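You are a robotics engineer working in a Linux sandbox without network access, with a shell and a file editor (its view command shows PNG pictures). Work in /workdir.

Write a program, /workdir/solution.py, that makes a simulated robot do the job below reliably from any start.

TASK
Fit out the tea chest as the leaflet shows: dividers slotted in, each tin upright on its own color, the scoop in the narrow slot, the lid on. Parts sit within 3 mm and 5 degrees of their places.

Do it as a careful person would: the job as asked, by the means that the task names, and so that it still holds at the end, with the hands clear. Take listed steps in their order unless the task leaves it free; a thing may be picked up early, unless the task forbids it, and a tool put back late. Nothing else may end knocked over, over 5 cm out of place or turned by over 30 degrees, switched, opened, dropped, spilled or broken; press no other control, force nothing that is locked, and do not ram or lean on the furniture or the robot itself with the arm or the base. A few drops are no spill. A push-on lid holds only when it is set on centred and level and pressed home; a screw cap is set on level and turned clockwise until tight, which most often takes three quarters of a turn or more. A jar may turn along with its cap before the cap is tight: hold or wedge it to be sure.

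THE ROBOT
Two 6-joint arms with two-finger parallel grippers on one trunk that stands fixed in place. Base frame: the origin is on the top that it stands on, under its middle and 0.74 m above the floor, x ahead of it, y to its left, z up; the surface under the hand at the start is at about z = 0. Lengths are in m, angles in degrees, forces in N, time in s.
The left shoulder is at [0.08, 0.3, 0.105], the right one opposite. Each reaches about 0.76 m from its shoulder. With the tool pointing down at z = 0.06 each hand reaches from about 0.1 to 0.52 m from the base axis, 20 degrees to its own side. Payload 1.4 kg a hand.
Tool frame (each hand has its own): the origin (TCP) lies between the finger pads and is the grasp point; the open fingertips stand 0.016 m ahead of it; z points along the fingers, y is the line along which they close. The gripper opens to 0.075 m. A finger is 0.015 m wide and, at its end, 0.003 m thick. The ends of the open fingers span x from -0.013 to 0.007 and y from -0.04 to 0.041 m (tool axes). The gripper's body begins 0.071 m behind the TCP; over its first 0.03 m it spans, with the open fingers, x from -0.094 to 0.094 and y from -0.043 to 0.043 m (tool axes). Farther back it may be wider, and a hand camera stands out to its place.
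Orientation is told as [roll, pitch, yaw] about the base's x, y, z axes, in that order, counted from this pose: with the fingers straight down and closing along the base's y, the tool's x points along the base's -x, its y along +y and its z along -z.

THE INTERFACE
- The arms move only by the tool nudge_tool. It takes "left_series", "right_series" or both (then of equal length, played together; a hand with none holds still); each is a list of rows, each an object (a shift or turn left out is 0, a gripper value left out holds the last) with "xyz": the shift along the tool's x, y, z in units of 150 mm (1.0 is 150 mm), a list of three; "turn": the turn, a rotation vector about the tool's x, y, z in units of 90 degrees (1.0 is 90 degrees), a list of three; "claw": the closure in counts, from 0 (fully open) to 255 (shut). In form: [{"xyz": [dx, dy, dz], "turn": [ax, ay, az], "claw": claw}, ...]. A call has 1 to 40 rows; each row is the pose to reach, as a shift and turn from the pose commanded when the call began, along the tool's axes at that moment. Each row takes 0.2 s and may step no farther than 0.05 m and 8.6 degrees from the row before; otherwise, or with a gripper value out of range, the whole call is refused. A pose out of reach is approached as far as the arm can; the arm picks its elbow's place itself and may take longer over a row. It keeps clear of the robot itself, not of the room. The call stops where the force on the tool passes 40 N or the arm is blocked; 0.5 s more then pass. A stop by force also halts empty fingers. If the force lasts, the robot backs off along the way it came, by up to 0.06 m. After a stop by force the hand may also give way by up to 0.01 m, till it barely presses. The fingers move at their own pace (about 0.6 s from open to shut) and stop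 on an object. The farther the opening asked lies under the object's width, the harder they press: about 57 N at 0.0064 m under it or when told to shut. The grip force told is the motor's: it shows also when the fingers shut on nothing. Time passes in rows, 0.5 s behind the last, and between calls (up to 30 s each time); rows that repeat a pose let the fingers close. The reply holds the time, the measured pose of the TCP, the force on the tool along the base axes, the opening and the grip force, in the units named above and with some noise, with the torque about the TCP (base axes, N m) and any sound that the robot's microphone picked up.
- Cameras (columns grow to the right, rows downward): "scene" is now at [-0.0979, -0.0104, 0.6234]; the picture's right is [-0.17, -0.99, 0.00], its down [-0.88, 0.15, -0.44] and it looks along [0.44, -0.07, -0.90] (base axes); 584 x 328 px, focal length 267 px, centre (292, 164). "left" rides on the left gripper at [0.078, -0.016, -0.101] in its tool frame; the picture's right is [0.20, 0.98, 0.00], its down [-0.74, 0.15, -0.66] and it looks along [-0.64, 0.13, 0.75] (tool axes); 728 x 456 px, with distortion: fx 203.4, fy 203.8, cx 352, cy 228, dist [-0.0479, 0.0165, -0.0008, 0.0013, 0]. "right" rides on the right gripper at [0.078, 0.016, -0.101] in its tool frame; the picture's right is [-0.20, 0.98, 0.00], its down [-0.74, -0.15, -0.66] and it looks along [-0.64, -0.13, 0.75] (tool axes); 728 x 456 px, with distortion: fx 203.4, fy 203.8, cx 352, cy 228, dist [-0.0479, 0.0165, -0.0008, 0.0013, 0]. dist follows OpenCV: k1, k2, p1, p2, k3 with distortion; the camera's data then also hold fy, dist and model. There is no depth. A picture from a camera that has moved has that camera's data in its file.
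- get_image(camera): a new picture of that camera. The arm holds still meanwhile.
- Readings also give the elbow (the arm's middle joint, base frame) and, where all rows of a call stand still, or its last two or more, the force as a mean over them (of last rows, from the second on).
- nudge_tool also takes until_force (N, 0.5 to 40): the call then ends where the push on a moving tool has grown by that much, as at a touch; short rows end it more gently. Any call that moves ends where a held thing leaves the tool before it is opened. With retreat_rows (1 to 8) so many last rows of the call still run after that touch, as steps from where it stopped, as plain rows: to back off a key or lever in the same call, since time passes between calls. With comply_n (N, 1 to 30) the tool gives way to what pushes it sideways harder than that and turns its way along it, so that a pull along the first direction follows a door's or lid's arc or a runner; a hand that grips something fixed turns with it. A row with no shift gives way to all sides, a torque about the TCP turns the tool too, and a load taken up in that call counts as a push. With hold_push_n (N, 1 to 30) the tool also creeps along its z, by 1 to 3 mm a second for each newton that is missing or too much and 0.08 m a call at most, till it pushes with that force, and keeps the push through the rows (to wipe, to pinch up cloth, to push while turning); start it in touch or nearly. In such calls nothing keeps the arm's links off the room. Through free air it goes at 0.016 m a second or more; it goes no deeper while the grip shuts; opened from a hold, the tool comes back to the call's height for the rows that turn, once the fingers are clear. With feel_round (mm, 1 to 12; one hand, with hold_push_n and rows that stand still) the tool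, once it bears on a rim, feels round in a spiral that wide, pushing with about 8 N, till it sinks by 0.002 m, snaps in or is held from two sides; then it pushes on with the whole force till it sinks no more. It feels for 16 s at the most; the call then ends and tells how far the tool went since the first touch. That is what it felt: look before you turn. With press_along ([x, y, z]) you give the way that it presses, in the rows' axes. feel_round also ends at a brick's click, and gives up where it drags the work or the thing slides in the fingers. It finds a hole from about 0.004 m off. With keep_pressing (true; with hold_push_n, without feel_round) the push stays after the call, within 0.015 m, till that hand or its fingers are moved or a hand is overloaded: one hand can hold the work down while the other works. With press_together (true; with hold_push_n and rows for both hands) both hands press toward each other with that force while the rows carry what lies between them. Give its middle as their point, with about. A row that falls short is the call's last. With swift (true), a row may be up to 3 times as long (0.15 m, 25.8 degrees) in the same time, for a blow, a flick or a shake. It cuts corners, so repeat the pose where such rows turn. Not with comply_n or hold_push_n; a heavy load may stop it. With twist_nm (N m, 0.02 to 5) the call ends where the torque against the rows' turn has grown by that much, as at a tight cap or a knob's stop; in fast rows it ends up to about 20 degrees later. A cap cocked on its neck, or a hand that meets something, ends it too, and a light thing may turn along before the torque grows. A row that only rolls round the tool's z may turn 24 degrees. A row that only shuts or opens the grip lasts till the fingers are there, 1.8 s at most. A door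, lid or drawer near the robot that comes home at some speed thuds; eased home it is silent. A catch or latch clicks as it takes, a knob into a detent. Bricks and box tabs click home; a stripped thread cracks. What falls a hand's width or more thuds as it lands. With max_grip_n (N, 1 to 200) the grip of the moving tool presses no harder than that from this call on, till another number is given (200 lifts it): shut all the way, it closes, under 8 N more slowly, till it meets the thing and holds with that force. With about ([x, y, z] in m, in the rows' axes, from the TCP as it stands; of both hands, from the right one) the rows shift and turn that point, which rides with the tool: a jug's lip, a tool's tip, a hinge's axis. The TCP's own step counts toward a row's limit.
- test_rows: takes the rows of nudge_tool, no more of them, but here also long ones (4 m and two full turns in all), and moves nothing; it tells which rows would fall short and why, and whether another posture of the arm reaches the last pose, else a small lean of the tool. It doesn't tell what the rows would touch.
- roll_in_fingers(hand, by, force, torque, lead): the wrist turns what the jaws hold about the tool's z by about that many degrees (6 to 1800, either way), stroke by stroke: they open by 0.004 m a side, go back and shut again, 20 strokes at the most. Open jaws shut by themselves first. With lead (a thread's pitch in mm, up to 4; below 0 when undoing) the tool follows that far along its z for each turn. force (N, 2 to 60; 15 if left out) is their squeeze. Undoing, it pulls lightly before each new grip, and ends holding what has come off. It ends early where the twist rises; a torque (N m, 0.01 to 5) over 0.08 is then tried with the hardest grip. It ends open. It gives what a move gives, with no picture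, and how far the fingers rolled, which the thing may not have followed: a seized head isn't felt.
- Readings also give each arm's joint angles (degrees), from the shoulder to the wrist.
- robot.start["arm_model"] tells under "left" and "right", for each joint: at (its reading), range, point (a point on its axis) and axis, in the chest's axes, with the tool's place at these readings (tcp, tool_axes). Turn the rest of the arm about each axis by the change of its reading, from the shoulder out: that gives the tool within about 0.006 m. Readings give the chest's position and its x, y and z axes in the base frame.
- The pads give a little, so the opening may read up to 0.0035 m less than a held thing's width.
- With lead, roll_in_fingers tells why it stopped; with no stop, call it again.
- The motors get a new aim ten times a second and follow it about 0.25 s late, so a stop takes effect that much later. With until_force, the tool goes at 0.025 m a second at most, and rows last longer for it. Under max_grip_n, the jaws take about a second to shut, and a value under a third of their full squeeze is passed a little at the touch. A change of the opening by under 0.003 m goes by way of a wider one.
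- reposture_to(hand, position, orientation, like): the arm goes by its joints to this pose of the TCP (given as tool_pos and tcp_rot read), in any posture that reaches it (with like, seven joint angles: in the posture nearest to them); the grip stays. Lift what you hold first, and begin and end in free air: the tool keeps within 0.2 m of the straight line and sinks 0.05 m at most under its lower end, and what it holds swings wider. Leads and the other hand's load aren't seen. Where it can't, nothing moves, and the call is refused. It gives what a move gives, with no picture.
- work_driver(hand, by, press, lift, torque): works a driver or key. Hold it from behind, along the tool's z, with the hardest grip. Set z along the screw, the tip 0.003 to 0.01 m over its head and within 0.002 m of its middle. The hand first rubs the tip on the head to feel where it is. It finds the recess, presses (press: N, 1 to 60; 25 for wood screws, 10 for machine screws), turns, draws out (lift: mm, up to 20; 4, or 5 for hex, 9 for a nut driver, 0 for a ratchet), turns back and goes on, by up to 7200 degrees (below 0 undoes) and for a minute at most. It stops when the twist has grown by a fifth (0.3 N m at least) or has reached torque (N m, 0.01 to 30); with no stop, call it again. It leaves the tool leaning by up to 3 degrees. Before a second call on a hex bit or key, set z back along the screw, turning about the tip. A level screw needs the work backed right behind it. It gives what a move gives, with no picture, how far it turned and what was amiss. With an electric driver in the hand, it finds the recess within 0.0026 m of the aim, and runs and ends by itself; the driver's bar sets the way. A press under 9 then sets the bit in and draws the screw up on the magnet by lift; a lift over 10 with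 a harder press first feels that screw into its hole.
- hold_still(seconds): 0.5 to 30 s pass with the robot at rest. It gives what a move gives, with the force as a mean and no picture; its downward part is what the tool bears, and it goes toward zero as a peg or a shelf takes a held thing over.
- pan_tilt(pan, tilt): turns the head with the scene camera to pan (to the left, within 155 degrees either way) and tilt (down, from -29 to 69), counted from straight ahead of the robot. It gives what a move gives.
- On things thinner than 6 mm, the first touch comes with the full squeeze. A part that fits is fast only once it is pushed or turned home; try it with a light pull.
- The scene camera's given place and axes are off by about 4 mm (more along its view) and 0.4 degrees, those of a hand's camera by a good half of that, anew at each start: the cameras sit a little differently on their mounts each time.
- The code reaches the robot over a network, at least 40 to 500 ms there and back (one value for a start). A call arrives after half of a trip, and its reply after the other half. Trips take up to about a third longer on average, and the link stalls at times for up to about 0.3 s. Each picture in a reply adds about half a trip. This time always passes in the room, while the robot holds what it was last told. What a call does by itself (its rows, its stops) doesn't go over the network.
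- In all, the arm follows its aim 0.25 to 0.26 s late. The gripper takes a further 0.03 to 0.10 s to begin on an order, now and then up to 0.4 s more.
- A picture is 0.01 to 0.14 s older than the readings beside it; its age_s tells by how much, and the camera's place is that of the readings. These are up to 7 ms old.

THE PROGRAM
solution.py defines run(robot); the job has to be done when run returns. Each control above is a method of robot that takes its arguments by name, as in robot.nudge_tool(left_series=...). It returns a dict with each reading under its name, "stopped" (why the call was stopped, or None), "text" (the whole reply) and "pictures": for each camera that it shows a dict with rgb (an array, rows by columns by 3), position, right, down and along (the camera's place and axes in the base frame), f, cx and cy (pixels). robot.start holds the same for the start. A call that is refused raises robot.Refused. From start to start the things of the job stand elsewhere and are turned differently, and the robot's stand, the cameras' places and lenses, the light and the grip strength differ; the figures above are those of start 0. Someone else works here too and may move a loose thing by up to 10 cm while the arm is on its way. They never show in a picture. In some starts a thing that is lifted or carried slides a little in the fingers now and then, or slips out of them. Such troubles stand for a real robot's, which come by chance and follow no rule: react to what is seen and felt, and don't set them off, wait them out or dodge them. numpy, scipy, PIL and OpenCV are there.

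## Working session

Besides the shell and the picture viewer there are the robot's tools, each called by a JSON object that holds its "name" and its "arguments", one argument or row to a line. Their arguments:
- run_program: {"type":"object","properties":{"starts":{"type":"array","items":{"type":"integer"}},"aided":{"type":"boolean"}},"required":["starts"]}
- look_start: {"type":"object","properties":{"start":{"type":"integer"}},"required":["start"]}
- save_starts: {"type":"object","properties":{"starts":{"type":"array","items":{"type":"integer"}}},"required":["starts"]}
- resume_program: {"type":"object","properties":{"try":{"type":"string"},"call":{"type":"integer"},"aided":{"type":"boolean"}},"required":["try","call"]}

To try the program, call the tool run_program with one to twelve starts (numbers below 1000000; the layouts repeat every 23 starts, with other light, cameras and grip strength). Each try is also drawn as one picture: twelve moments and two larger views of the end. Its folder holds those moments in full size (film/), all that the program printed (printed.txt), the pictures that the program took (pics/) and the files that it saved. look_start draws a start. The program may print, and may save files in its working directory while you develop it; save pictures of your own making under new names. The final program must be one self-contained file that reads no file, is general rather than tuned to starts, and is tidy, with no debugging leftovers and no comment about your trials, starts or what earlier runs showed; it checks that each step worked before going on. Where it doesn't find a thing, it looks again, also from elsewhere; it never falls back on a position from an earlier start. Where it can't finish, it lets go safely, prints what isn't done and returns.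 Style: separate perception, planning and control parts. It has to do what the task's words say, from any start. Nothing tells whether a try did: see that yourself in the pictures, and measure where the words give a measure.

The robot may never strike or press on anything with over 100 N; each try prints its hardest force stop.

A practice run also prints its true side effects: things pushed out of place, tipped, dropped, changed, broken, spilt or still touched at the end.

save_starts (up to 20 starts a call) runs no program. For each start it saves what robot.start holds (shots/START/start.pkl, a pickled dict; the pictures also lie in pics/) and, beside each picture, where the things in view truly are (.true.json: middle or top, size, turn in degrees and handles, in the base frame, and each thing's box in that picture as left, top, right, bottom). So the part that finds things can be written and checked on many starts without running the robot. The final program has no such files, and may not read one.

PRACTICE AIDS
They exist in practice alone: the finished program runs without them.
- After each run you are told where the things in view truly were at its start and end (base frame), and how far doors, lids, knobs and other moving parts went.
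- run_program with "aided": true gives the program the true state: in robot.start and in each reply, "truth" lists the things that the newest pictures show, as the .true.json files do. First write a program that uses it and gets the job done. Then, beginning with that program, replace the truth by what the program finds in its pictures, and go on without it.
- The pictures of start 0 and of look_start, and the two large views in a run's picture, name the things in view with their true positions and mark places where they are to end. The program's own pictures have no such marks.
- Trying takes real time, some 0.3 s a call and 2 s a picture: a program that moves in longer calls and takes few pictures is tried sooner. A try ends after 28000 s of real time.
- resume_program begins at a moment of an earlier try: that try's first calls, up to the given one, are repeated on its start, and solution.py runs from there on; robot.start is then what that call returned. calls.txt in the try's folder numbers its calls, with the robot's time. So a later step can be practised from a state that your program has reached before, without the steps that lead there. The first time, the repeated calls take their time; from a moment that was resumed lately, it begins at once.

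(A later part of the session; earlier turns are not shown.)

```bash
cd /workdir/src; cat 2_perception.py
```

```text
# ======================================================================================
# Perception
# ======================================================================================

Fit = namedtuple("Fit", "pose support points")


class View:
    """A picture with its camera.  Its colours are counted relative to the table's."""

    TABLE = grid(np.arange(0.0, 0.52, 0.008), np.arange(-0.6, 0.6, 0.008), [0.0])

    def __init__(self, picture):
        axes = np.array([picture["right"], picture["down"], picture["along"]], float).T
        self.pose = pose(nearest_rotation(axes), picture["position"])
        self.focal = np.array([picture["f"], picture.get("fy", picture["f"])], float)
        self.centre = np.array([picture["cx"], picture["cy"]], float)
        self.distortion = picture.get("dist", [0.0] * 5)
        self.rgb = cv2.GaussianBlur(np.asarray(picture["rgb"], np.float32), (0, 0), 0.6)
        self.size = np.array(self.rgb.shape[1::-1])
        self.blocked = np.zeros(self.rgb.shape[:2], np.uint8)
        self._maps = {}

    def rays(self, points):
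        """Undistorted picture coordinates of points, and their depths."""
        local = carry(inverse(self.pose), points)
        return local[..., :2] / np.maximum(local[..., 2:], 1e-3), local[..., 2]

    def pixels(self, points):
        flat = np.clip(self.rays(points)[0], -4, 4)
        x, y = flat[..., 0], flat[..., 1]
        k1, k2, p1, p2, k3 = self.distortion
        r2 = x * x + y * y
        gain = 1 + r2 * (k1 + r2 * (k2 + r2 * k3))
        bent = np.stack([x * gain + 2 * p1 * x * y + p2 * (r2 + 2 * x * x),
                         y * gain + p1 * (r2 + 2 * y * y) + 2 * p2 * x * y], -1)
        return bent * self.focal + self.centre

    def shows(self, points, blocked=None):
        """Which points lie in the picture and aren't behind something that was marked."""
        pixels = np.rint(self.pixels(points)).astype(int)
        inside = ((pixels >= 3) & (pixels < self.size - 3)).all(-1) & (self.rays(points)[1] > 0.02)
        pixels = np.clip(pixels, 0, self.size - 1)
        blocked = self.blocked if blocked is None else blocked
        return inside & (blocked[pixels[..., 1], pixels[..., 0]] == 0)

    def apart(self, shape, a, b):
        """By how many pixels a shape's edges differ between two poses, on average."""
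        points = np.vstack([shape.edges, lump_outlines(self, shape, a)])[:, :3]
        points = points[self.shows(carry(a, points))]
        gaps = np.linalg.norm(self.pixels(carry(a, points)) - self.pixels(carry(b, points)), axis=1)
        return gaps.mean() if len(gaps) else 0.0

    def covered(self, bodies, margin=2):
        """The blocked pixels, together with those near the outlines of convex bodies."""
        blocked = self.blocked.copy()
        for points in bodies:
            points = points[self.rays(points)[1] > 0.005]
            if len(points) < 3:
                continue
            hull = points[cv2.convexHull(self.rays(points)[0].astype(np.float32), returnPoints=False)[:, 0]]
            shares = np.linspace(0, 1, 6, endpoint=False)[:, None]
            rim = hull[:, None] + shares * (np.roll(hull, -1, 0) - hull)[:, None]
            outline = np.clip(self.pixels(rim.reshape(-1, 3)), -4000, 4000).round().astype(np.int32)
            cv2.fillPoly(blocked, [outline], 1)
            cv2.polylines(blocked, [outline], True, 1, 2 * margin + 1)
        return blocked

    def block_hand(self, tool, opening, margin=4):
        pieces = finger_pieces(opening) + [corners(HAND_BODY), corners(HAND_MOTOR)]
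        self.blocked = self.covered([carry(tool, piece) for piece in pieces], margin)

    @cached_property
    def relative(self):
        spots = np.rint(self.pixels(self.TABLE[self.shows(self.TABLE)])).astype(int)
        colours = self.rgb[spots[:, 1], spots[:, 0]] if len(spots) > 50 else self.rgb.reshape(-1, 3)
        return (self.rgb + 8) / (np.median(colours, 0).astype(np.float32) + 8)

    def likeness(self, name):
        """A picture of how much each pixel looks like a colour or a material."""
        if not self._maps:
            logs = np.log(self.relative)
            a, b, light = logs[..., 0] - logs[..., 1], logs[..., 2] - logs[..., 1], logs.mean(2)
            neutral = ramp(a, 0.06, -0.01) * ramp(a, -0.32, -0.22) * ramp(b, -0.02, 0.06) * ramp(b, 0.42, 0.3)
            self._maps = {
                "red": ramp(a, 0.25, 0.5) * ramp(b, 0.45, 0.3),
                "green": ramp(a, -0.2, -0.4) * ramp(b, 0.12, -0.02),
                "blue": ramp(b - a, 0.45, 0.75) * ramp(a, 0.0, -0.15) * ramp(b, 0.1, 0.25),
                "yellow": ramp(b, -0.3, -0.55) * ramp(a, 0.25, 0.15) * ramp(a, -0.25, -0.15),
                "purple": ramp(b, 0.28, 0.5) * ramp(a, -0.02, 0.1),
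                "black": neutral * ramp(light, -0.2, -0.45),
                "bright": ramp(light, -0.6, 0.4),
                "white": neutral * ramp(light, -0.2, 0.1),
                "warm": ramp(a - b, -0.15, 0.45) * ramp(a, 0.45, 0.3) * ramp(a, -0.3, -0.15),
                "walnut": ramp(a, 0.03, 0.12) * ramp(light, -0.15, -0.4) * ramp(a, 0.55, 0.4),
                "maple": ramp(light, -0.1, 0.25) * ramp(b, 0.05, -0.03) * ramp(b, -0.35, -0.25)
                * ramp(a, 0.14, 0.08) * ramp(a, -0.14, -0.08),
                "table": ramp(np.hypot(a, b), 0.16, 0.08) * ramp(light, -0.6, -0.35),
            }
        return self._maps[name]


def hidden_by(solids, points, eye, slack=0.0004):
    """Which points are hidden from the eye by boxes."""
    if not len(solids) or not len(points):
        return np.zeros(len(points), bool)
    way = eye - points
    way = np.where(np.abs(way) < 1e-9, 1e-9, way)[:, None]
    a = (solids[:, 0] + slack - points[:, None]) / way
    b = (solids[:, 1] - slack - points[:, None]) / way
    enter, leave = np.minimum(a, b).max(2), np.maximum(a, b).min(2)
    return ((leave > np.maximum(enter, 0)) & (enter < 1)).any(1)


def lump_outlines(view, shape, frame, spacing=0.003):
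    """Edge samples along the outer outline of a shape's lumps, in the shape's frame."""
    hulls = []
    for points, _ in shape.lumps:
        flat = view.rays(carry(frame, points))[0].astype(np.float32)
        order = cv2.convexHull(flat, returnPoints=False)[:, 0]
        hulls.append((points[order], flat[order]))
    found = [np.zeros((0, 13))]
    for i, (points, tint) in enumerate(shape.lumps):
        rim = np.vstack([hulls[i][0], hulls[i][0][:1]])
        lengths = np.linalg.norm(np.diff(rim, axis=0), axis=1)
        ends = np.cumsum(lengths)
        marks = np.arange(spacing / 2, ends[-1], spacing)
        piece = np.searchsorted(ends, marks)
        along = (rim[piece + 1] - rim[piece]) / lengths[piece, None]
        places = rim[piece + 1] - (ends[piece] - marks)[:, None] * along
        keep = np.ones(len(places), bool)
        flat = view.rays(carry(frame, places))[0]
        for other, (_, outline) in enumerate(hulls):
            if other != i:
                keep &= [cv2.pointPolygonTest(outline, (float(x), float(y)), True) < -0.008 for x, y in flat]
        look = [0, 0, 0, IN_SHADOW] if tint is None else [*tint, 0]
        found.append(np.hstack([places, along, points.mean(0) - places, np.tile(look, (len(places), 1))])[keep])
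    return np.vstack(found)


def match_edges(view, edges, frame, radius):
    """Looks across each edge sample for the edge in the picture.  Gives the pixel found, the
    edge's normal there, and its contrast as it would be in full light."""
    places = carry(frame, edges[:, :3])
    here = view.pixels(places)
    tangent = view.pixels(places + 1e-4 * edges[:, 3:6] @ frame[:3, :3].T) - here
    length = np.linalg.norm(tangent, axis=1, keepdims=True)
    tangent /= length + 1e-12
    normal = tangent[:, ::-1] * [-1, 1]
    side = view.pixels(places + 1e-4 * edges[:, 6:9] @ frame[:3, :3].T) - here
    normal *= np.where((side * normal).sum(1) < 0, -1, 1)[:, None]

    steps = np.arange(-radius - 1, radius + 1.01, 0.5)
    colours = 0
    for offset in (-1, 0, 1):
        spots = ((here + offset * tangent)[:, None] + steps[:, None] * normal[:, None]).astype(np.float32)
        colours = colours + cv2.remap(view.relative, spots, None, cv2.INTER_CUBIC) / 3
    profile = np.einsum("nsc,nc->ns", colours, edges[:, 9:12])
    tinted = np.where(edges[:, 9:12].max(1, keepdims=True) > 0, np.maximum(profile, 0), profile)
    change = edges[:, 12:] * np.sqrt(np.square(colours[:, 2:] - colours[:, :-2]).mean(2))
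    slope, steps = np.maximum(tinted[:, 2:] - tinted[:, :-2], change), steps[1:-1]
    peak = (slope[:, 1:-1] >= slope[:, :-2]) & (slope[:, 1:-1] > slope[:, 2:])
    merit = np.sqrt(slope[:, 1:-1]) * np.exp(-0.5 * (steps[1:-1] / radius) ** 2)
    best, rows = np.argmax(merit * peak, 1) + 1, np.arange(len(edges))
    contrast = slope[rows, best] * peak[rows, best - 1]

    # The tint tells which edge it is; the whole of its rise tells where that edge lies.
    slope = np.maximum(profile[:, 2:] - profile[:, :-2], change)
    for _ in range(3):
        best = np.clip(best + np.argmax([slope[rows, best + i] for i in (-1, 0, 1)], 0) - 1, 1, len(steps) - 2)
    a, b, c = slope[rows, best - 1], slope[rows, best], slope[rows, best + 1]
    offsets = steps[best] + 0.25 * np.clip((a - c) / np.minimum(a - 2 * b + c, -1e-9), -1, 1)
    light = 0.2 + 0.8 * ramp(colours[rows, best + 1].mean(1), 0, 1)
    return here + offsets[:, None] * normal, normal, contrast / light


def fit_shape(view, shape, guess, spread, radii=(6, 4, 2.5, 1.5, 1.5), pivot=None, start=None,
              blocked=None, walls=None):
    """Moves a shape till its edges lie on those in the picture.

    spread holds how far it may be from the guess (three shifts, three turns, in the axes of the
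    pivot); start is the first such offset to try; walls, a pose with boxes, may hide edges.
    The support of the result is the share of the visible edges that were found in place, with
    those that run along each of the shape's axes counting alike.
    """
    pivot = guess if pivot is None else pivot
    stiffness = np.diag(1 / np.square(spread))
    offset = np.zeros(6) if start is None else np.array(start, float)
    link, eye = inverse(pivot) @ guess, view.pose[:3, 3]

    def placed():
        return pivot @ pose(turn(offset[3:]), offset[:3]) @ link

    for radius in radii:
        frame = placed()
        edges = shape.edges[~hidden_by(shape.solids, shape.edges[:, :3], carry(inverse(frame), eye))]
        edges = np.vstack([edges, lump_outlines(view, shape, frame)])
        places = carry(frame, edges[:, :3])
        seen = view.shows(places, blocked)
        if walls is not None:
            back = inverse(walls[0])
            seen &= ~hidden_by(walls[1], carry(back, places), carry(back, eye))
        if seen.sum() < 12:
            return Fit(guess, 0.0, 0)
        edges, places = edges[seen], places[seen]
        found, normal, contrast = match_edges(view, edges, frame, radius)
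        trust = ramp(contrast, 0.015, 0.1)
        here = view.pixels(places)
        pull = np.stack([((view.pixels(places + 1e-5 * axis) - here) * normal).sum(1) / 1e-5
                         for axis in pivot[:3, :3].T], 1)
        arms = carry(inverse(pivot), places) - offset[:3]
        jacobian = np.hstack([pull, np.cross(arms, pull)])
        misfit = ((here - found) * normal).sum(1)
        for scale in (0.8, 0.5, 0.35, 0.35):
            weight = trust / (1 + (misfit / (scale * radius)) ** 2) ** 2 / (0.3 * radius) ** 2
            change = -np.linalg.solve(jacobian.T @ (jacobian * weight[:, None]) + stiffness,
                                      jacobian.T @ (weight * misfit) + stiffness @ offset)
            offset += change
            misfit += jacobian @ change
    agreeing = (np.abs(misfit) < 0.7) & (contrast > 0.03)
    runs = np.abs(edges[:, 3:6]).argmax(1)
    return Fit(placed(), np.average(agreeing, weights=np.minimum(1, 30 / np.bincount(runs)[runs])), agreeing.sum())


def scan(view, pattern, area, step, yaws, count=3, blocked=None, taken=()):
    """Slides a pattern over an area of the table (least and greatest x and y).  A pattern lists
    likenesses, each with a weight and the spots where it's expected.  Gives the best scores
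    with their poses, away from the places that are taken by obstacles."""
    pad = int(max(np.hypot(*points.T[:2]).max() for _, _, points in pattern) / step) + 2
    xs, ys = (np.arange(low - pad * step, high + (pad + 0.5) * step, step) for low, high in area)
    sights, layers = {}, []
    for name, weight, points in pattern:
        levels = np.round(points[:, 2] / 0.002) * 0.002
        for z in np.unique(levels):
            if z not in sights:
                plane = grid(xs, ys, [z]).reshape(len(xs), len(ys), 3)
                sights[z] = view.pixels(plane).astype(np.float32), view.shows(plane, blocked)
            layer = np.where(sights[z][1], cv2.remap(view.likeness(name), sights[z][0], None, cv2.INTER_LINEAR),
                             np.float32(0.3))
            layers.append((layer * np.float32(weight / len(points)), points[levels == z]))
    rows, columns = len(xs) - 2 * pad, len(ys) - 2 * pad
    scores = np.zeros((len(yaws), rows, columns), np.float32)
    for score, yaw in zip(scores, yaws):
        for layer, points in layers:
            for i, j in np.rint(carry(upright(yaw=yaw), points)[:, :2] / step).astype(int) + pad:
                score += layer[i:i + rows, j:j + columns]
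    room = distance_to(taken, grid(xs[pad:-pad], ys[pad:-pad], [0.004])).reshape(rows, columns)
    scores[:, room < 0.012] = -np.inf
    peaks, near = [], int(0.012 / step) + 1
    for _ in range(count):
        k, i, j = np.unravel_index(scores.argmax(), scores.shape)
        peaks.append((float(scores[k, i, j]), upright(xs[i + pad], ys[j + pad], 0, yaws[k])))
        alike = np.cos(np.asarray(yaws) - yaws[k]) > np.cos(25 * DEG)
        scores[alike, max(i - near, 0):i + near, max(j - near, 0):j + near] = -np.inf
    return peaks
```

```bash
cd /workdir/src; cat 2b_eyes.py
```

```text
TABLE_AREA = ((0.0, 0.72), (-0.78, 0.75))

# Ways in which a part may have moved in the fingers: along the tool's x and z, and in pitch.
SWINGS = [(0, 0, pitch) for pitch in (0, 3, -3, 7, -7, 12, -12, 18, -18, 25, -25, 33, -33, 42, -42)]
SLIDES = [(0, 0, 0), (0, 0.005, 0), (0, 0, 7), (0, 0, -7), (0.005, 0, 0), (-0.005, 0, 0), (0, -0.004, 0),
          (0, 0.005, 7), (0, 0.005, -7), (0, 0.01, 0), (0, 0, 14), (0, 0, -14)]
# How far a thing may be from its supposed pose if it stands on the table.
STANDING = [0.004, 0.004, 0.0001, 0.05 * DEG, 0.05 * DEG, 2 * DEG]
UPRIGHT = [0.006, 0.006, 0.0015, 0.4 * DEG, 0.4 * DEG, 2 * DEG]
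FREELY = [0.006, 0.006, 0.006, 2 * DEG, 2 * DEG, 2 * DEG]
ANYHOW = [0.01, 0.01, 0.01, 8 * DEG, 8 * DEG, 8 * DEG]
ROUGHLY = [0.004, 0.004, 0.0005, 0.2 * DEG, 0.2 * DEG, 4 * DEG]
# The reaches within which a thing is sought, one after another.
NEARBY, WIDELY = (0, 0.01), (0, 0.04, 0.13)
# Shifts that help a fit off edges which only look like the right ones.
STEPS = np.vstack([np.zeros(3), 0.007 * np.eye(3), -0.007 * np.eye(3), 0.014 * X, -0.014 * X])


def around(frame, reach):
    return [(middle - reach, middle + reach) for middle in frame[:2, 3]]


def merit(fit):
    return fit.points * fit.support ** 2


def has_other_colour(view, thing, frame, blocked):
    """Whether a tin at a pose would show the colour of another beside its edges."""
    if thing.colour is None:
        return False
    edges = thing.shape.edges
    edges = edges[~hidden_by(thing.shape.solids, edges[:, :3], carry(inverse(frame), view.pose[:3, 3]))]
    spots = carry(frame, edges[:, :3] + 0.003 * edges[:, 6:9])
    columns, rows = np.rint(view.pixels(spots[view.shows(spots, blocked)])).astype(int).T
    shares = {colour: view.likeness(colour)[rows, columns].sum() for colour in CELLS}
    return max(shares.values()) > max(2 * shares[thing.colour], 0.25 * len(rows))


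class Calibration:
    """A Kalman filter for the errors of an arm's joint readings (an offset each, and a sag that
    grows with the way from the home posture), and for the chest's x, y and yaw as that arm finds
    them.  It learns from things that stand level on the table, and from seeing the same chest out
    of different postures.  The readings give the tool's true place in the home posture, so the
    arm's foot is shifted to make up for the offsets there."""

    HOME = np.radians([0, 24.8, 73, 81.7, 0, 0])
    SAG, SAG_DOUBT = np.array([0, 0.018, 0.009, 0.009, 0, 0]), np.array([0, 0.016, 0.011, 0.02, 0, 0])
    DRIFT = np.diag(np.r_[np.radians([0.01, 0.04, 0.04, 0.1, 0.1, 0.04]), np.zeros(6), 0.0002, 0.0002, 0.05 * DEG] ** 2)

    def __init__(self, side):
        self.nominal, self.linkage = Linkage(side), Linkage(side)
        self.state = np.r_[np.zeros(6), self.SAG, np.zeros(3)]
        self.doubt = np.diag(np.r_[np.radians([0.7, 1, 1, 2, 2, 3.5]), self.SAG_DOUBT, 1, 1, 1] ** 2)

    def joints(self, reading, state=None):
        state = self.state if state is None else state
        return reading + state[:6] + state[6:12] * (reading - self.HOME)

    def reading(self, joints):
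        return self.HOME + (joints - self.HOME - self.state[:6]) / (1 + self.state[6:12])

    def shift(self, state):
        return (self.nominal.tool(self.HOME) - self.nominal.tool(self.HOME + state[:6]))[:3, 3]

    def expect_chest(self, frame, reach):
        self.state[12:] = *frame[:2, 3], yaw_of(frame)
        self.doubt[12:], self.doubt[:, 12:] = 0, 0
        self.doubt[12:, 12:] = np.diag(np.square([reach, reach, reach / 0.4]))

    def learn(self, reading, in_tool, errors):
        """Takes in a thing's pose in the tool frame.  The errors are those of its height and lean,
        and for the chest also those of its place and yaw."""
        def misfit(state):
            seen = shifted(self.nominal.tool(self.joints(reading, state)), self.shift(state)) @ in_tool
            yaw = yaw_of(upright(yaw=-state[14]) @ seen)
            return np.r_[seen[2, 3], seen[:2, 2], carry(seen, RIM * Z)[:2] - state[12:14], yaw][:len(noise)]

        noise = np.diag(np.repeat(errors, [1, 2, 2, 1][:len(errors)]) ** 2)
        self.doubt += self.DRIFT
        for _ in range(2):
            now = misfit(self.state)
            slopes = np.array([misfit(self.state + 1e-4 * unit) - now for unit in np.eye(len(self.state))]).T / 1e-4
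            spread = slopes @ self.doubt @ slopes.T + noise
            if now[3:] @ np.linalg.solve(spread[3:, 3:], now[3:]) < 18:
                gain = self.doubt @ slopes.T @ np.linalg.inv(spread)
                self.state = self.state - gain @ now
                self.doubt -= gain @ slopes @ self.doubt
                self.linkage.base = self.nominal.base + self.shift(self.state)
                self.linkage.limits = self.joints(self.nominal.limits)
                break
            self.expect_chest(self.linkage.tool(self.joints(reading)) @ in_tool, 0.1)


class Eyes:
    """Takes pictures, finds the things in them and keeps the workplace up to date."""

    def __init__(self, robot, arms, workplace):
        self.robot, self.arms, self.workplace = robot, arms, workplace
        self.mounts = {side: self.find_mount(arm) for side, arm in arms.items()}
        self.overview = None

    def picture(self, camera):
        return View(self.robot.get_image(camera=camera)["pictures"][camera])

    def find_mount(self, arm):
        """Measures where the camera sits on the hand, by the open fingers in its picture."""
        view = View(self.robot.start["pictures"][arm.name])
        view.relative = np.log(view.relative)      # the fingers are dark
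        fit = fit_shape(view, finger_shape(arm.side), arm.tool, [0.002] * 3 + [0.25 * DEG] * 3,
                        (8, 5, 3, 2, 1.5), view.pose)
        return inverse(fit.pose if fit.support > 0.5 else arm.tool) @ view.pose

    def block_robot(self, view, skip=None):
        bodies = [np.vstack([circle(0.042, z, 12) for z in (0, 0.03)]),
                  np.vstack([circle(0.018, z, 12) for z in (0, 0.42)])]
        for arm in self.arms.values():
            if arm is not skip:
                bodies += arm.linkage.bodies(arm.joints, arm.width)
            if arm.part is not None:
                bodies += arm.part.bodies(arm.tool @ arm.held)
        view.blocked = view.covered(bodies, 1)

    def scene_view(self, pan):
        self.robot.pan_tilt(pan=pan, tilt=57)
        view = self.picture("scene")
        self.block_robot(view)
        return view

    def hand_view(self, arm):
        view = self.picture(arm.name)
        view.pose = arm.tool @ self.mounts[arm.side]
        view.block_hand(arm.tool, arm.width)
        if arm.part is not None:
            arm.part.pose = arm.tool @ arm.held
        return view

    def is_held(self, thing):
        return any(thing is arm.part for arm in self.arms.values())

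    # ---- finding things roughly

    def sightings(self, view, thing, area=TABLE_AREA, step=0.003, count=1, blocked=None):
        """The best scores of a thing's pattern, with their poses, where no other thing stands."""
        others = self.workplace.leaflets if thing.astray else self.workplace.others(thing)
        taken = [(other.pose, other.blocks) for other in others
                 if other not in thing.contents and not self.is_held(other)]
        found = [(score, frame @ stance) for stance in (thing.stances if thing.astray else [upright()])
                 for score, frame in scan(view, thing.pattern_at(stance), area, step, thing.yaws, count, blocked, taken)]
        return sorted(found, key=lambda sighting: -sighting[0])[:6 * count]

    def best_sighting(self, view, thing):
        """Searches the whole table.  The edges of the thing's shape add to the score of its pattern.
        Places near its last one count for more, and those that were tried in vain for less."""
        def weighed(score, frame):
            if score > 0.4:
                score += 0.6 * fit_shape(view, thing.shape, frame, ROUGHLY, (3, 2, 1.5)).support
            if thing.measured is not None and gap_between(frame, thing.measured)[0] < 0.13:
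                score += 0.15
            tries = sum(np.linalg.norm((frame - place)[:2, 3]) < 0.03 for place in thing.refuted)
            return score - 0.2 * min(tries, 2), frame

        return max((weighed(*sighting) for sighting in self.sightings(view, thing, count=4 + 4 * len(thing.refuted))),
                   key=lambda sighting: sighting[0])

    def find_leaflets(self, view):
        avoid = []
        for _ in range(3):
            leaflet = Leaflet()
            score, leaflet.pose = scan(view, leaflet.pattern, ((0.3, 0.65), (-1.0, 1.1)), 0.005, leaflet.yaws,
                                       1, taken=avoid)[0]
            if score > 0.35:
                self.workplace.leaflets.append(leaflet)
                avoid.append((leaflet.pose, np.array([block(box(-0.4, 0.4, -0.42, 0.42, 0, 0.1))])))

    def keep_overview(self, view):
        """Keeps a scene picture, with the known things marked, to tell where the table is bare."""
        view.blocked = view.covered([thing.outline(thing.pose) for thing in self.workplace.others()], 4)
        self.overview = view

    def is_bare(self, points):
        view = self.overview
        spots = np.rint(view.pixels(points[view.shows(points)])).astype(int)
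        return (view.likeness("table")[spots[:, 1], spots[:, 0]] < 0.4).sum() < 0.2 * len(points)

    def check_neighbours(self, view, thing):
        """Looks whether the loose things near a thing still stand where they did."""
        for other in self.workplace.others(thing):
            near = np.linalg.norm(other.pose[:2, 3] - thing.pose[:2, 3]) < 0.25
            if near and not self.is_held(other) and self.workplace.holder(other) is other \
                    and not (other.astray or isinstance(other, Leaflet)):
                score, frame = self.sightings(view, other, around(other.pose, 0.12))[0]
                if score > other.likely and gap_between(frame, other.pose)[0] > 0.007:
                    other.move_to(other.alike(frame))

    # ---- measuring them

    def hiding(self, view, thing):
        """The pixels in which a thing may be hidden by others, apart from what stands in it."""
        eye, holder, bodies = view.pose[:3, 3], self.workplace.holder(thing), []
        for other in [] if thing.astray else self.workplace.others(thing):
            nearer = np.linalg.norm(other.pose[:2, 3] - eye[:2]) < np.linalg.norm(thing.pose[:2, 3] - eye[:2])
            if other is holder or other in holder.contents:
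                if isinstance(other, Tin) and thing is not holder and (nearer or not isinstance(thing, Tin)):
                    bodies.append(carry(other.pose, Tin.upper_part))
            elif self.is_held(other) or nearer:
                bodies += other.bodies(other.pose)
        return view.covered(bodies, 3)

    def in_sight(self, arm, tool, thing):
        """How much of a thing's landmarks the camera would see past the hand and its load."""
        view = View(self.robot.start["pictures"][arm.name])
        view.pose = tool @ self.mounts[arm.side]
        view.block_hand(tool, arm.width)
        view.blocked = view.covered(arm.part.bodies(tool @ arm.held), 3)
        return view.shows(carry(thing.pose, thing.landmarks.edges[:, :3])).mean()

    def by_landmarks(self, view, thing, guess):
        return fit_shape(view, thing.landmarks, guess, FREELY, (16, 10, 6, 4, 2.5, 1.5),
                         blocked=self.hiding(view, thing))

    def measure(self, view, thing, reach):
        """The best fit of a thing's shape, within a reach of the place where it is thought to be."""
        blocked, shape = self.hiding(view, thing), thing.shape
        tins = [carry(seat, Tin.upper_part) for part, seat in thing.contents.items() if isinstance(part, Tin)]

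        chest, radii = self.workplace.chest, (10, 6, 4, 2.5, 1.5, 1.5)[not (thing.astray and reach):]
        spread = ANYHOW if thing.astray else UPRIGHT if isinstance(thing, Divider) else FREELY
        walls = (chest.pose, chest.walls) if isinstance(thing, FallenTin) else None

        def best_fit(guesses):
            fits = [fit_shape(view, shape, guess, spread, radii, walls=walls,
                              blocked=blocked | view.covered([carry(guess, tin) for tin in tins], 3))
                    for guess in guesses]
            return max((fit for fit in fits if not has_other_colour(view, thing, fit.pose, blocked)), key=merit,
                       default=Fit(thing.pose, 0, 0))

        if not reach:
            fit = best_fit([thing.pose])
        else:
            sightings = self.sightings(view, thing, around(thing.pose, reach), 0.002, 5, blocked)
            guesses = [thing.pose] + [frame for score, frame in sightings if score > 0.5 * thing.likely]
            if thing.landmarks:
                guesses += [self.by_landmarks(view, thing, guess).pose for guess in guesses]
            fit = best_fit(guesses + [thing.pose @ upright(*step) for step in STEPS[1:]])
            for others in ([upright(), *thing.lookalikes], [upright()]):
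                fit = best_fit([fit.pose @ other @ upright(*step) for step in STEPS for other in others])
        return fit._replace(pose=thing.alike(fit.pose))

    def measure_nearby(self, view, thing):
        return max((self.measure(view, thing, reach) for reach in NEARBY), key=merit)

    def survey(self, arm, view):
        """Notes the chest's pose with respect to the hand.  A lid on it tells that pose instead."""
        chest, lid = self.workplace.chest, self.workplace.lid
        if lid in chest.contents:
            fit = self.measure_nearby(view, lid)
            if fit.support < 0.35:
                raise Lost(lid)
            seen = fit.pose @ inverse(chest.contents[lid] @ lid.offset)
        else:
            seen, lid.tries = self.locate(arm, view, chest), 0
        arm.survey = arm.reading, inverse(arm.tool) @ seen

    def locate(self, arm, view, thing, reaches=WIDELY):
        """Measures a thing that stands on the table, and with it the arm's errors.  Gives the
        thing's pose as seen, which is exact with respect to the hand.  A thing that is only sought
        nearby has just been measured, so a new place has to fit clearly better."""
        fit, doubt = Fit(thing.pose, 0, 0), 1.4 if reaches == NEARBY else 1
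        for reach in reaches:
            option = self.measure(view, thing, reach)
            fit = option if merit(option) > doubt * merit(fit) else fit
            distance, angle = gap_between(fit.pose, thing.pose)
            if fit.support > (0.6 if distance < 0.003 else 0.7):
                break
        enough = 0.38 if distance < 0.005 and angle < 10 * DEG else thing.enough
        if fit.support < enough or fit.points < 20 or (lean_of(fit.pose) > 9 * DEG and not thing.astray):
            raise Lost(thing)
        if thing.astray:
            thing.pose, thing.measured, thing.refuted = fit.pose, fit.pose, []
            return fit.pose
        in_tool = inverse(arm.tool) @ fit.pose
        arm.calibration.learn(arm.reading, in_tool, thing.errors)
        view.pose = arm.tool @ self.mounts[arm.side]
        if arm.part is not None:
            arm.part.pose = arm.tool @ arm.held
        seen = arm.tool @ in_tool
        thing.move_to(stood_up(seen, thing.top))
        thing.measured, thing.refuted = thing.pose, []
        if thing.slim:
            thing.pose = seen = fit_shape(view, thing.shape, thing.pose, STANDING,
                                          blocked=self.hiding(view, thing)).pose
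            e = inverse(seen) @ arm.tool @ in_tool  #DBG
            print("      free vs standing", (e[:3, 3] * 1000).round(1), np.degrees(turn_of(e)).round(1))  #DBG
        return seen

    def has_fallen(self, arm, view, tin):
        """Looks whether a tin has fallen over, and if so notes how it lies."""
        tin.fallen = FallenTin(tin)
        try:
            self.locate(arm, view, tin.fallen, WIDELY[1:])
        except Lost:
            tin.fallen = None
        return tin.fallen is not None

    def locate_within(self, view, part, holder, seen):
        """Measures a part that stands in the chest or the rest, which was seen at a pose."""
        guess = seen @ inverse(holder.pose) @ part.pose
        fit = fit_shape(view, part.shape, guess, part.leeway, (4, 2.5, 1.5, 1.5), blocked=self.hiding(view, part),
                        walls=(seen, holder.shape.solids))
        view.items.append((part.shape, inverse(view.pose) @ fit.pose))  #DBG
        e = inverse(seen @ holder.contents[part]) @ fit.pose  #DBG
        print(f"    [{view.name}] {part.name} within sup {fit.support:.2f} n {fit.points}", (e[:3, 3] * 1000).round(2), np.degrees(turn_of(e)).round(1))  #DBG
        return fit

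    def check_tins(self, view, seen):
        """Measures the tins that show well in the chest, as the fingers may have pushed them aside."""
        chest = self.workplace.chest
        for tin in chest.tins:
            fit = self.locate_within(view, tin, chest, seen)
            if fit.support > 0.6 and fit.points > 30:
                tin.offset = inverse(seen @ chest.contents[tin]) @ fit.pose
        chest.move_to(chest.pose)

    def locate_part(self, arm, view, part, reaches=WIDELY):
        """Measures a part wherever it stands.  Gives its pose and that of its holder, as seen."""
        holder = self.workplace.holder(part)
        if holder is part:
            return (self.locate(arm, view, part, reaches),) * 2
        if isinstance(part, Lid):
            frame = holder.pose if arm.survey is None else arm.surveyed_chest
            fit = self.measure_nearby(view, part)
        else:
            frame = self.locate(arm, view, holder, reaches)
            fit = self.locate_within(view, part, holder, frame)
        if fit.support < 0.35:
            raise Lost(part)
        part.offset, part.refuted = inverse(frame @ holder.contents[part]) @ fit.pose, []
        holder.move_to(holder.pose)
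        return fit.pose, frame

    def locate_held(self, arm, view):
        """Looks whether the part has swung between the pads or slid along them, and if so
        measures it anew.  It takes clearer signs to believe in a slide."""
        part, chest = arm.part, self.workplace.chest
        before, pads = arm.tool @ arm.held, arm.tool @ pose(position=0.006 * Z)
        walls = None if chest.pose is None else (chest.pose, chest.walls)

        def best_fit(give, starts):
            return max((fit_shape(view, part.shape, before, give, (4, 2.5, 1.5, 1.5), pads,
                                  np.array([x, 0, z, 0, pitch * DEG, 0]), walls=walls)
                        for x, z, pitch in starts), key=merit)

        fit = fit_shape(view, part.shape, before, 0.05 * part.give, (1.5,), pads, walls=walls)
        tries = 1 if fit.support > 0.7 else 12 if fit.support > 0.35 else None
        options = [(best_fit(part.give * [0.08, 1, 0.08, 1, 1, 1], SWINGS[:tries]), 1),
                   (best_fit(part.give, SLIDES[:tries]), 1.6)]
        print(f"    [{view.name}] held {fit.support:.2f} n {fit.points}", *[f"| {o.support:.2f} n {o.points} {((inverse(pads) @ o.pose @ inverse(before) @ pads)[:3, 3] * 1000).round(1)} {np.degrees(turn_of(inverse(pads) @ o.pose @ inverse(before) @ pads)).round(1)}" for o, _ in options])  #DBG
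        for option, doubt in options:
            if option.points > fit.points + 9 * doubt and option.support > fit.support + 0.1 * doubt \
                    and view.apart(part.shape, fit.pose, option.pose) > part.jitter * doubt:
                fit, arm.held = option, inverse(arm.tool) @ option.pose
                print("     MOVED", doubt)  #DBG
        free = options[-1][0]
        if free.support > max(0.45, fit.support - 0.05):
            arm.held = blend(arm.held, inverse(arm.tool) @ free.pose, part.trust)
        part.pose = arm.tool @ arm.held
        return fit.support > 0.25
```

```bash
cd /workdir/src; cat 5_job.py
```

```text
# ======================================================================================
# The job
# ======================================================================================

CARRY_HEIGHT = 0.085      # of a part's foot, when it comes over the chest
FITTINGS = {Divider: DividerFitting, Tin: Fitting, Scoop: ScoopFitting, Lid: LidFitting}
LOOKOUTS = np.radians([[swing, shoulder, 80 - shoulder, 85, 0, 0]
                       for shoulder in (-10, 22) for swing in (70, 25, -20, -62)])


class Job:
    def __init__(self, robot):
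        self.workplace = Workplace()
        self.chest = self.workplace.chest
        self.arms = {side: Arm(robot, side) for side in (1, -1)}
        self.eyes = Eyes(robot, self.arms, self.workplace)
        self.planner = Planner(self.workplace, {side: arm.linkage for side, arm in self.arms.items()},
                               self.eyes.is_bare)

    # ---- getting about

    def travel(self, arm, joints, opening=None):
        self.park(self.arms[-arm.side])
        self.go(arm, joints, opening)

    def go(self, arm, joints, opening=None):
        arm.regain_aim()
        linkage, start, end = arm.linkage, arm.joints, joints
        lead, tail = [], []
        if start[0] * arm.side > 100 * DEG:
            start = linkage.aloft(end[0])
            lead = paced(linkage, [arm.joints, start], 0.012)
        if end[0] * arm.side > 100 * DEG:
            end = linkage.aloft(start[0])
            tail = paced(linkage, [end, joints], 0.012)
        path = self.planner.path(arm.side, start, end, max(arm.width, opening or 0), arm.load, arm.part)
        arm.follow([*lead, *path, *tail], opening)

    def park(self, arm):
        if np.abs(arm.joints - arm.linkage.parked).max() > 8 * DEG:
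            self.go(arm, arm.linkage.parked)

    # ---- finding things

    def views(self):
        """Sets of pictures of the table: first the scene camera's, then one after another from the hands."""
        for arm in self.arms.values():
            self.park(arm)
        yield [self.eyes.scene_view(pan) for pan in (0, 25, -25)]
        for postures in (LOOKOUTS[:4], LOOKOUTS[4:]):
            for arm in self.arms.values():
                for joints in postures * [arm.side, 1, 1, 1, 1, 1]:
                    if arm.part is None and self.planner.is_clear(arm.side, joints, arm.width):
                        self.travel(arm, joints)
                        view = self.eyes.hand_view(arm)
                        self.eyes.block_robot(view, arm)
                        yield [view]

    def find(self, things):
        """Looks for things from place after place, till it is sure of them all."""
        best = {thing: (0.7 * thing.sure, None) for thing in things}
        for number, views in enumerate(self.views()):
            if self.eyes.overview is None:
                self.eyes.find_leaflets(views[0])
            for thing in things:
                if thing.pose is None:
                    best[thing] = max(best[thing], *(self.eyes.best_sighting(view, thing) for view in views),
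                                      key=lambda sighting: sighting[0])
                    if best[thing][0] > thing.sure:
                        thing.move_to(best[thing][1])
            if number == 0:
                self.eyes.keep_overview(views[0])
            print("  find", views[0].name, {t.name[:3]: round(best[t][0], 2) for t in things if t.pose is None or not number})  #DBG
            if all(thing.pose is not None for thing in things):
                break
        for thing in things:
            thing.move_to(best[thing][1])
        self.workplace.left_end = max([self.workplace.left_end] + [thing.pose[1, 3] for thing in things
                                                                   if thing.pose is not None])
        if self.chest in things and self.chest.pose is not None:
            for arm in self.arms.values():
                arm.calibration.expect_chest(self.chest.pose, 0.012)

    def require(self, thing):
        if thing.pose is None:
            self.find([thing])
        if thing.pose is None:
            raise Setback(f"the {thing.name} can't be found")

    # ---- handling

    def look_at(self, arm, part, reaches=WIDELY):
        return self.eyes.locate_part(arm, self.eyes.hand_view(arm), part, reaches)[0]

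    def inspect(self, part):
        """Looks from high up how a part lies that has gone astray."""
        side, tool = self.planner.lookout(part)
        arm = self.arms[side]
        self.travel(arm, arm.linkage.posture(tool), 0.06)
        self.look_at(arm, part)

    def approach(self, arm, part, grip):
        """Comes over a part with open fingers, and measures it and its neighbours."""
        self.travel(arm, arm.linkage.posture(shifted(part.pose @ grip, part.rise * Z)),
                    self.planner.opening(part, grip))
        view = self.eyes.hand_view(arm)
        try:
            self.eyes.locate_part(arm, view, part)
        except Lost:
            if isinstance(part, Tin) and part not in self.chest.contents and self.eyes.has_fallen(arm, view, part):
                raise Setback(f"the {part.name} has fallen over") from None
            raise
        self.eyes.check_neighbours(view, self.workplace.holder(part))

    def pick(self, arm, part, grip):
        holder, opening, goal = self.workplace.holder(part), self.planner.opening(part, grip), part.pose @ grip
        part.width = part.width_at(grip)
        for _ in range(3):
            arm.close_in(shifted(goal, 0.025 * Z))
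            goal = self.look_at(arm, part) @ grip
            if stray(finger_points(opening)[:16], arm.tool, goal) < 0.15 * (opening - part.width) + 0.0005:
                break
        arm.glide(goal)
        arm.set_fingers(0)
        if not part.width - 0.004 < arm.width < part.width + 0.003:
            raise Setback(f"the fingers missed the {part.name}")
        try:
            seen = self.look_at(arm, part, NEARBY)
            arm.held = inverse(arm.tool) @ seen
        except Lost:
            arm.held = inverse(grip)
        arm.part = part
        d = arm.held @ grip  #DBG
        print("  width", arm.width, "held vs plan", (d[:3, 3] * 1000).round(1), np.degrees(turn_of(d)).round(1), np.degrees(arm.joints).round())  #DBG
        try:
            arm.glide(shifted(arm.tool, part.rise * Z))
        finally:
            if not arm.is_empty:      # else it has sunk back to where it stood
                holder.contents.pop(part, None)
                part.offset = upright()

    def let_go(self, arm, opening, rise):
        arm.part = None
        arm.set_fingers(opening)
        arm.glide(shifted(arm.tool, rise * Z))

    def set_down(self, arm, part, tool):
        spot = stood_up(tool @ arm.held, 0)
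        self.travel(arm, arm.linkage.posture(shifted(tool, part.rise * Z)))
        self.eyes.locate_held(arm, self.eyes.hand_view(arm))
        arm.close_in(shifted(spot @ inverse(arm.held), 0.02 * Z))
        arm.glide(shifted(spot @ inverse(arm.held), -0.003 * Z), stride=0.005, until_force=20)
        part.pose, part.measured, part.relay_cost = spot, spot, 2 * part.relay_cost
        self.let_go(arm, part.width + part.margin, part.rise)

    def viewpoint(self, arm, tool):
        """A posture near a pose over the chest, from which the camera sees the tins past the lid."""
        options = []
        for offset in np.vstack([circle(radius, 0, 12) for radius in (0.11, 0.14, 0.18)]):
            joints = arm.linkage.raised(arm.linkage.posture(shifted(tool, offset)), 0)
            if self.planner.is_clear(arm.side, joints, arm.width, arm.load, arm.part):
                share = self.eyes.in_sight(arm, arm.linkage.tool(joints), self.chest)
                options.append((min(share, 0.6) - 2 * np.linalg.norm(offset), joints))
        print("  viewpoints", sorted(round(o[0], 2) for o in options)[-3:], len(options))  #DBG
        if not options:
            raise BadGrip("there is no room to look at the chest")
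        return max(options, key=lambda option: option[0])[1]

    def check_chest(self, arm, above):
        """Looks past the lid whether the chest still stands where the empty hand measured it."""
        tops = self.chest.landmarks.edges[:, :3]
        if arm.survey is None or arm.part.tries > 1 or stray(tops, arm.surveyed_chest, self.chest.pose) > 0.014:
            raise BadGrip("the chest has to be measured anew")
        self.travel(arm, self.viewpoint(arm, arm.linkage.tool(above)))
        fit = self.eyes.by_landmarks(self.eyes.hand_view(arm), self.chest, self.chest.pose)
        print("  check", round(fit.support, 2), fit.points, round(stray(tops, fit.pose, self.chest.pose), 4))  #DBG
        if fit.support < 0.55 or stray(tops, fit.pose, self.chest.pose) > 0.02:
            raise BadGrip("the chest has moved")

    def seat(self, arm, part):
        """Sets a part into the chest, unless the chest turns out to have moved too far for that."""
        tool = self.planner.seat_options(arm.side, part, inverse(arm.held)[None])[0].tool
        seat, joints = inverse(self.chest.pose) @ tool @ arm.held, arm.linkage.posture(tool)
        above = arm.linkage.raised(joints, CARRY_HEIGHT - seat[2, 3])
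        print("  seat", np.degrees(joints).round())  #DBG
        if isinstance(part, Lid):
            self.check_chest(arm, above)
        self.travel(arm, above)
        fitting = FITTINGS[type(part)](arm, self.eyes, self.chest, seat)
        fitting.look()
        distance, angle = gap_between(fitting.goal(0), tool)
        if distance > 0.02 or angle > 10 * DEG:
            return False
        fitting.insert()
        self.chest.contents[part], part.tries = seat, part.tries + 1
        self.chest.move_to(self.chest.pose)
        self.let_go(arm, self.planner.opening(part, inverse(arm.held)), 0.05)
        if isinstance(part, Lid):
            part.astray = True
            self.go(arm, arm.calibration.joints(arm.survey[0]))
        view = self.eyes.hand_view(arm)
        _, chest = self.eyes.locate_part(arm, view, part)
        if not isinstance(part, Lid):
            self.eyes.check_tins(view, chest)
        print("  PLACED", (part.offset[:3, 3] * 1000).round(2), np.degrees(turn_of(part.offset)).round(2))  #DBG
        return self.sits_well(part)

    def sits_well(self, part):
        return part in self.chest.contents and part.is_home()

    def survey(self, arm, lid, grip):
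        """Lets the empty hand measure the chest from where it will set the lid on.  A lid that lies
        astray on the chest has to be set down beside it first."""
        cost, tool = self.planner.seat_options(arm.side, lid, grip[None])[0]
        self.arms[-arm.side].survey = arm.survey = None
        if np.isfinite(cost) and (lid in self.chest.contents or lid.pose[2, 3] < 0.012):
            self.travel(arm, arm.linkage.raised(arm.linkage.posture(tool), lid.rise), lid.width + lid.margin)
            self.eyes.survey(arm, self.eyes.hand_view(arm))

    def fetch(self, part):
        """Takes a part, unless it has moved too far for the plan.  Tells whether it turns out to
        sit in its place already."""
        self.require(self.workplace.holder(part))
        if part.astray and part not in self.chest.contents:
            self.inspect(part)
            if isinstance(part, FallenTin) and self.workplace.settle(part):
                return False
        leg = self.planner.next_leg(part)
        arm, before, grip = self.arms[leg.side], part.pose, inverse(part.pose) @ leg.start
        if isinstance(part, Lid):
            self.survey(arm, part, grip)
        self.approach(arm, part, grip)
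        print("  RECHECK", (part.offset[:3, 3] * 1000).round(2), np.degrees(turn_of(part.offset)).round(2)) if part in self.chest.contents else None  #DBG
        if self.sits_well(part):
            return True
        distance, angle = gap_between(before, part.pose)
        cost = self.planner.table_options(arm.side, part, part.pose, grip[None], (0,))[0].cost
        if distance < 0.025 and angle < 15 * DEG and np.isfinite(cost):
            self.pick(arm, part, grip)
        return False

    def advance(self, part):
        """Takes the next step with a part, and tells whether it then sits in its place."""
        self.require(self.chest)
        part = part.fallen or part
        arm = next((arm for arm in self.arms.values() if arm.part is part), None)
        if arm is None:
            return self.fetch(part)
        leg = self.planner.next_leg(part, arm.side, arm.held)
        if leg.end is not None:
            self.set_down(arm, part, leg.end)
        elif isinstance(part, FallenTin):
            arm.part, arm.held, part.tin.fallen = part.tin, arm.held @ LYING, None
        else:
            return self.seat(arm, part)
        return False

    # ---- setbacks

    def forget(self, thing):
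        """Gives up a thing's place.  A tin or the lid may have come to lie askew in the chest; for
        other parts in it or in the rest, the place of the whole is doubted first."""
        holder = self.workplace.holder(thing)
        thing.refuted.append(thing.pose)
        if holder is not thing and isinstance(thing, (Tin, Lid)):
            del holder.contents[thing]
            thing.drop(thing.pose)
        elif len(thing.refuted) < 3:
            holder.move_to(None)
        else:
            holder.contents.pop(thing, None)
            thing.move_to(None)

    def recover(self, unload):
        """Brings the hands up to a safe height, and if asked sets down what they hold."""
        for arm in self.arms.values():
            if arm.part is not None and arm.is_empty:
                part, arm.part = arm.part, None
                if self.workplace.holder(part) is part:
                    part.drop(arm.tool @ arm.held)
            if arm.tool[2, 3] < 0.12:
                if arm.part is None:
                    arm.set_fingers(min(arm.width + RELEASE, arm.OPEN))
                arm.rise(0.125 - arm.tool[2, 3])
            if unload and arm.part is not None:
                self.set_down(arm, arm.part, self.planner.resting_place(arm.side, arm.part, arm.held))

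    def fit_in(self, part):
        setback, troubles = None, []
        for _ in range(36):
            try:
                if setback is not None:
                    self.recover(isinstance(setback, BadGrip))
                setback = None
                if self.advance(part):
                    return
            except Setback as error:
                setback = error
                print("  SETBACK", error)  #DBG
                troubles.append(str(error))
                if troubles.count(str(error)) > 6:
                    break
                if isinstance(error, Lost):
                    self.forget(error.thing)
        raise setback or Setback(f"the {part.name} doesn't sit in its place")

    def withdraw(self):
        """Sets down whatever the hands hold, and takes them clear of the table."""
        for _ in range(3):
            try:
                self.recover(True)
                for arm in self.arms.values():
                    self.park(arm)
                return
            except Setback as error:
                print(f"While withdrawing, {error}.")

    def to_do(self):
        return [part for part in self.workplace.parts if not self.sits_well(part)]

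    def run(self):
        workplace = self.workplace
        try:
            self.find([self.chest, workplace.lid, workplace.rest, *workplace.tins, workplace.scoop])
            for _ in range(3 * len(workplace.parts)):
                if self.to_do():
                    print("==", self.to_do()[0].name)  #DBG
                    self.fit_in(self.to_do()[0])
        except Setback as error:
            print(f"Stopped, as {error}.")
        self.withdraw()
        if self.to_do():
            print(f"Not in place: {', '.join(part.name for part in self.to_do())}.")


def run(robot):
    Job(robot).run()
```

```bash
cd /workdir/dev; cat t86.py; echo ------; cat t85.py; echo -----; cat t82.py
```

```text
from t83 import *
def pat(colour,stance):
    """spots in the tin's frame"""
    T=stance@LYING; up=T[2,:3]; rise=up[2]; side=np.sqrt(max(0,1-rise**2))
    def band(zs):
        p=np.vstack([circle(TIN_RADIUS,z,16) for z in zs]); return p[p[:,:2]@up[:2]>=TIN_RADIUS*side*0.5-1e-9]
    ws=(side+0.25)/(side+0.25+0.8*max(rise,0)); wt=1-ws
    P=[(colour,0.9*ws,band([0.008,0.041])),(colour,0.2*ws,band([0.018,0.03])),(colour,-0.3,band([0.053]))]
    if rise>0.1: P+=[(colour,1.1*wt,circle(0.018,TIN_HEIGHT,12)),(colour,-0.3*wt,circle(0.002,TIN_HEIGHT,3)),('bright',0.2*wt,circle(0.002,TIN_HEIGHT,3))]
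    if rise<-0.1: P+=[(colour,0.4*rise,circle(0.014,0,8))]
    P=moved_pattern(P,T); c=carry(T,0.03*Z)
    return P+[(colour,-0.6,c+frame_spots(0.03*side+0.0235*abs(rise)+0.012,0.036,0,5))]
def one(i):
    c=cases[i]; eyes,arm,v,p=setup(c); ch=eyes.workplace.chest
    try: seen=eyes.locate(arm,v,ch); cs=1
    except Lost: seen=ch.pose; cs=0
    lm=Shape([p.shape.edges],p.shape.lumps[1:2],p.shape.solids)
    t0=time.time(); S=[(s,fr@st) for st in p.stances for s,fr in scan(v,pat(p.colour,st),around(p.pose,0.16),0.003,p.yaws if abs(st[2,0])<0.99 else [0],6,None,[(l.pose,l.blocks) for l in eyes.workplace.leaflets])]
    S.sort(key=lambda s:-s[0]); out=[]
    for k,(s,g) in enumerate(S):
        f=fit_shape(v,lm,g,ANYHOW,(10,6,4,2.5),walls=(seen,ch.walls))
        f=fit_shape(v,p.shape,f.pose,ANYHOW,(4,2.5,1.5,1.5),walls=(seen,ch.walls))
        d,a=judge(c,p,f.pose); good=np.linalg.norm(d)<0.016 and abs(a)<12 and f.support>0.45
        out.append((good,k,s,*feats(eyes,v,p,f,seen),f.pose))
    return i,cs,bool(v.shows(np.array([c[3]['centre']]))[0]),out,time.time()-t0
if __name__=='__main__':
    R=Pool(2).map(one,[i for i,c in enumerate(cases) if c[2]!='lid']); pickle.dump(R,open('/tmp/C.pkl','wb'))
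    print('chest',sum(r[1] for r in R),'shown',sum(r[2] for r in R),'recall',sum(any(o[0] for o in r[3]) for r in R),'of',len(R),np.mean([r[4] for r in R]))
    for K in (5,10,20,40): print(K,sum(any(o[0] for o in r[3][:K]) for r in R))
    print([(r[0],cases[r[0]][2][:3]) for r in R if r[2] and not any(o[0] for o in r[3])])
------
from t82 import *
R=pickle.load(open('/tmp/C.pkl','rb')); ims=[]; rows=[]
for i,cs,sh,out,_ in R:
    ok=[o for o in out if o[-2]>0.0 and o[-4]<0.008 and np.nan_to_num(o[5])>0.45 and np.nan_to_num(o[7])<0.6]
    b=max(ok,key=lambda o:o[4]*o[3]**2,default=None); g=max([o for o in out if o[0]],key=lambda o:o[4]*o[3]**2,default=None)
    rows.append((i,sh,b,g))
for th in (15,20,25,30,35):
    acc=[r for r in rows if r[2] and r[2][4]*r[2][3]**2>th]; print(th,'ok',sum(r[2][0] for r in acc),'bad',[(r[0]) for r in acc if not r[2][0]])
for i,sh,b,g in rows:
    if sh and not (b and b[0] and b[4]*b[3]**2>20):
        eyes,arm,v,p=setup(cases[i]); v.name=f'{i} '+(f'{b[3]:.2f}/{b[4]}' if b else '-')+(f' g {g[3]:.2f}/{g[4]} c{g[5]:.1f} d{g[-2]*1000:.0f}' if g else '')
        c=v.pixels(np.array([cases[i][3]['centre']]))[0]; im=overlay(v,[(p.shape,b[-1])] if b else [],1)
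        x,y=(v.size-c).astype(int); x=np.clip(x-110,0,728-220); y=np.clip(y-85,0,456-170); im=im[y:y+170,x:x+220].copy(); cv2.putText(im,v.name,(2,12),0,.4,(0,255,255)); ims.append(im)
tile(ims,8,'/workdir/view/a.png')
-----
from lib import *
import time,sys
from multiprocessing import Pool
cases=pickle.load(open('drops.pkl','rb'))
def setup(c):
    run,n,name,t=c; eyes,arm,v=replay(run,n); w=eyes.workplace
    p=[p for p in w.parts if p.name==name][0]
    if p.fallen: at=p.fallen.pose; p.drop(at); p=p.fallen
    return eyes,arm,v,p
def judge(c,p,T):
    t=c[3]
    if isinstance(p,Lid): return carry(T,0.032*Z)-t['centre'],lean_of(T)/DEG-t.get('tilt',0)
    T=T@LYING; return carry(T,0.03*Z)-t['centre'],lean_of(T)/DEG-t.get('tilt',0)
def one(i):
    c=cases[i]; eyes,arm,v,p=setup(c); t0=time.time(); fits=[]; m0=eyes.measure
    def m(*a): fits.append(m0(*a)); return fits[-1]
    eyes.measure=m
    d0=np.linalg.norm(p.pose[:2,3]-c[3]['centre'][:2])
    try: T=eyes.locate(arm,v,p); ok=True
    except Lost: ok=False
    f=max(fits,key=merit); d,a=judge(c,p,f.pose); good=np.linalg.norm(d)<0.016 and abs(a)<12
    return i,ok,good,f,d,a,d0,time.time()-t0
if __name__=='__main__':
    sel=[i for i,c in enumerate(cases) if (c[2]=='lid')==(sys.argv[1]=='lid')]
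    R=Pool(2).map(one,sel); pickle.dump([(r[0],r[1],r[2],tuple(r[3])) for r in R],open('/tmp/R.pkl','wb'))
    last=None; line=''
    for i,ok,good,f,d,a,d0,dt in R:
        c=cases[i]
        if (c[0],c[2])!=last:
            if line: print(line)
            line=f"{i:3d} {c[0][-3:]} {c[2][:6]:6s} z{c[3]['centre'][2]*1000:3.0f} t{c[3].get('tilt',0):3d} d{d0*1000:3.0f} |"; last=(c[0],c[2])
        line+=f" {('ok ' if good else 'BAD') if ok else ('-- ' if not good else 'low')} {f.support:.2f}/{f.points:3d}"
    print(line); print('ok',sum(r[1] and r[2] for r in R),'BAD',sum(r[1] and not r[2] for r in R),'lost',sum(not r[1] for r in R),'time',np.mean([r[-1] for r in R]).round(1))
```

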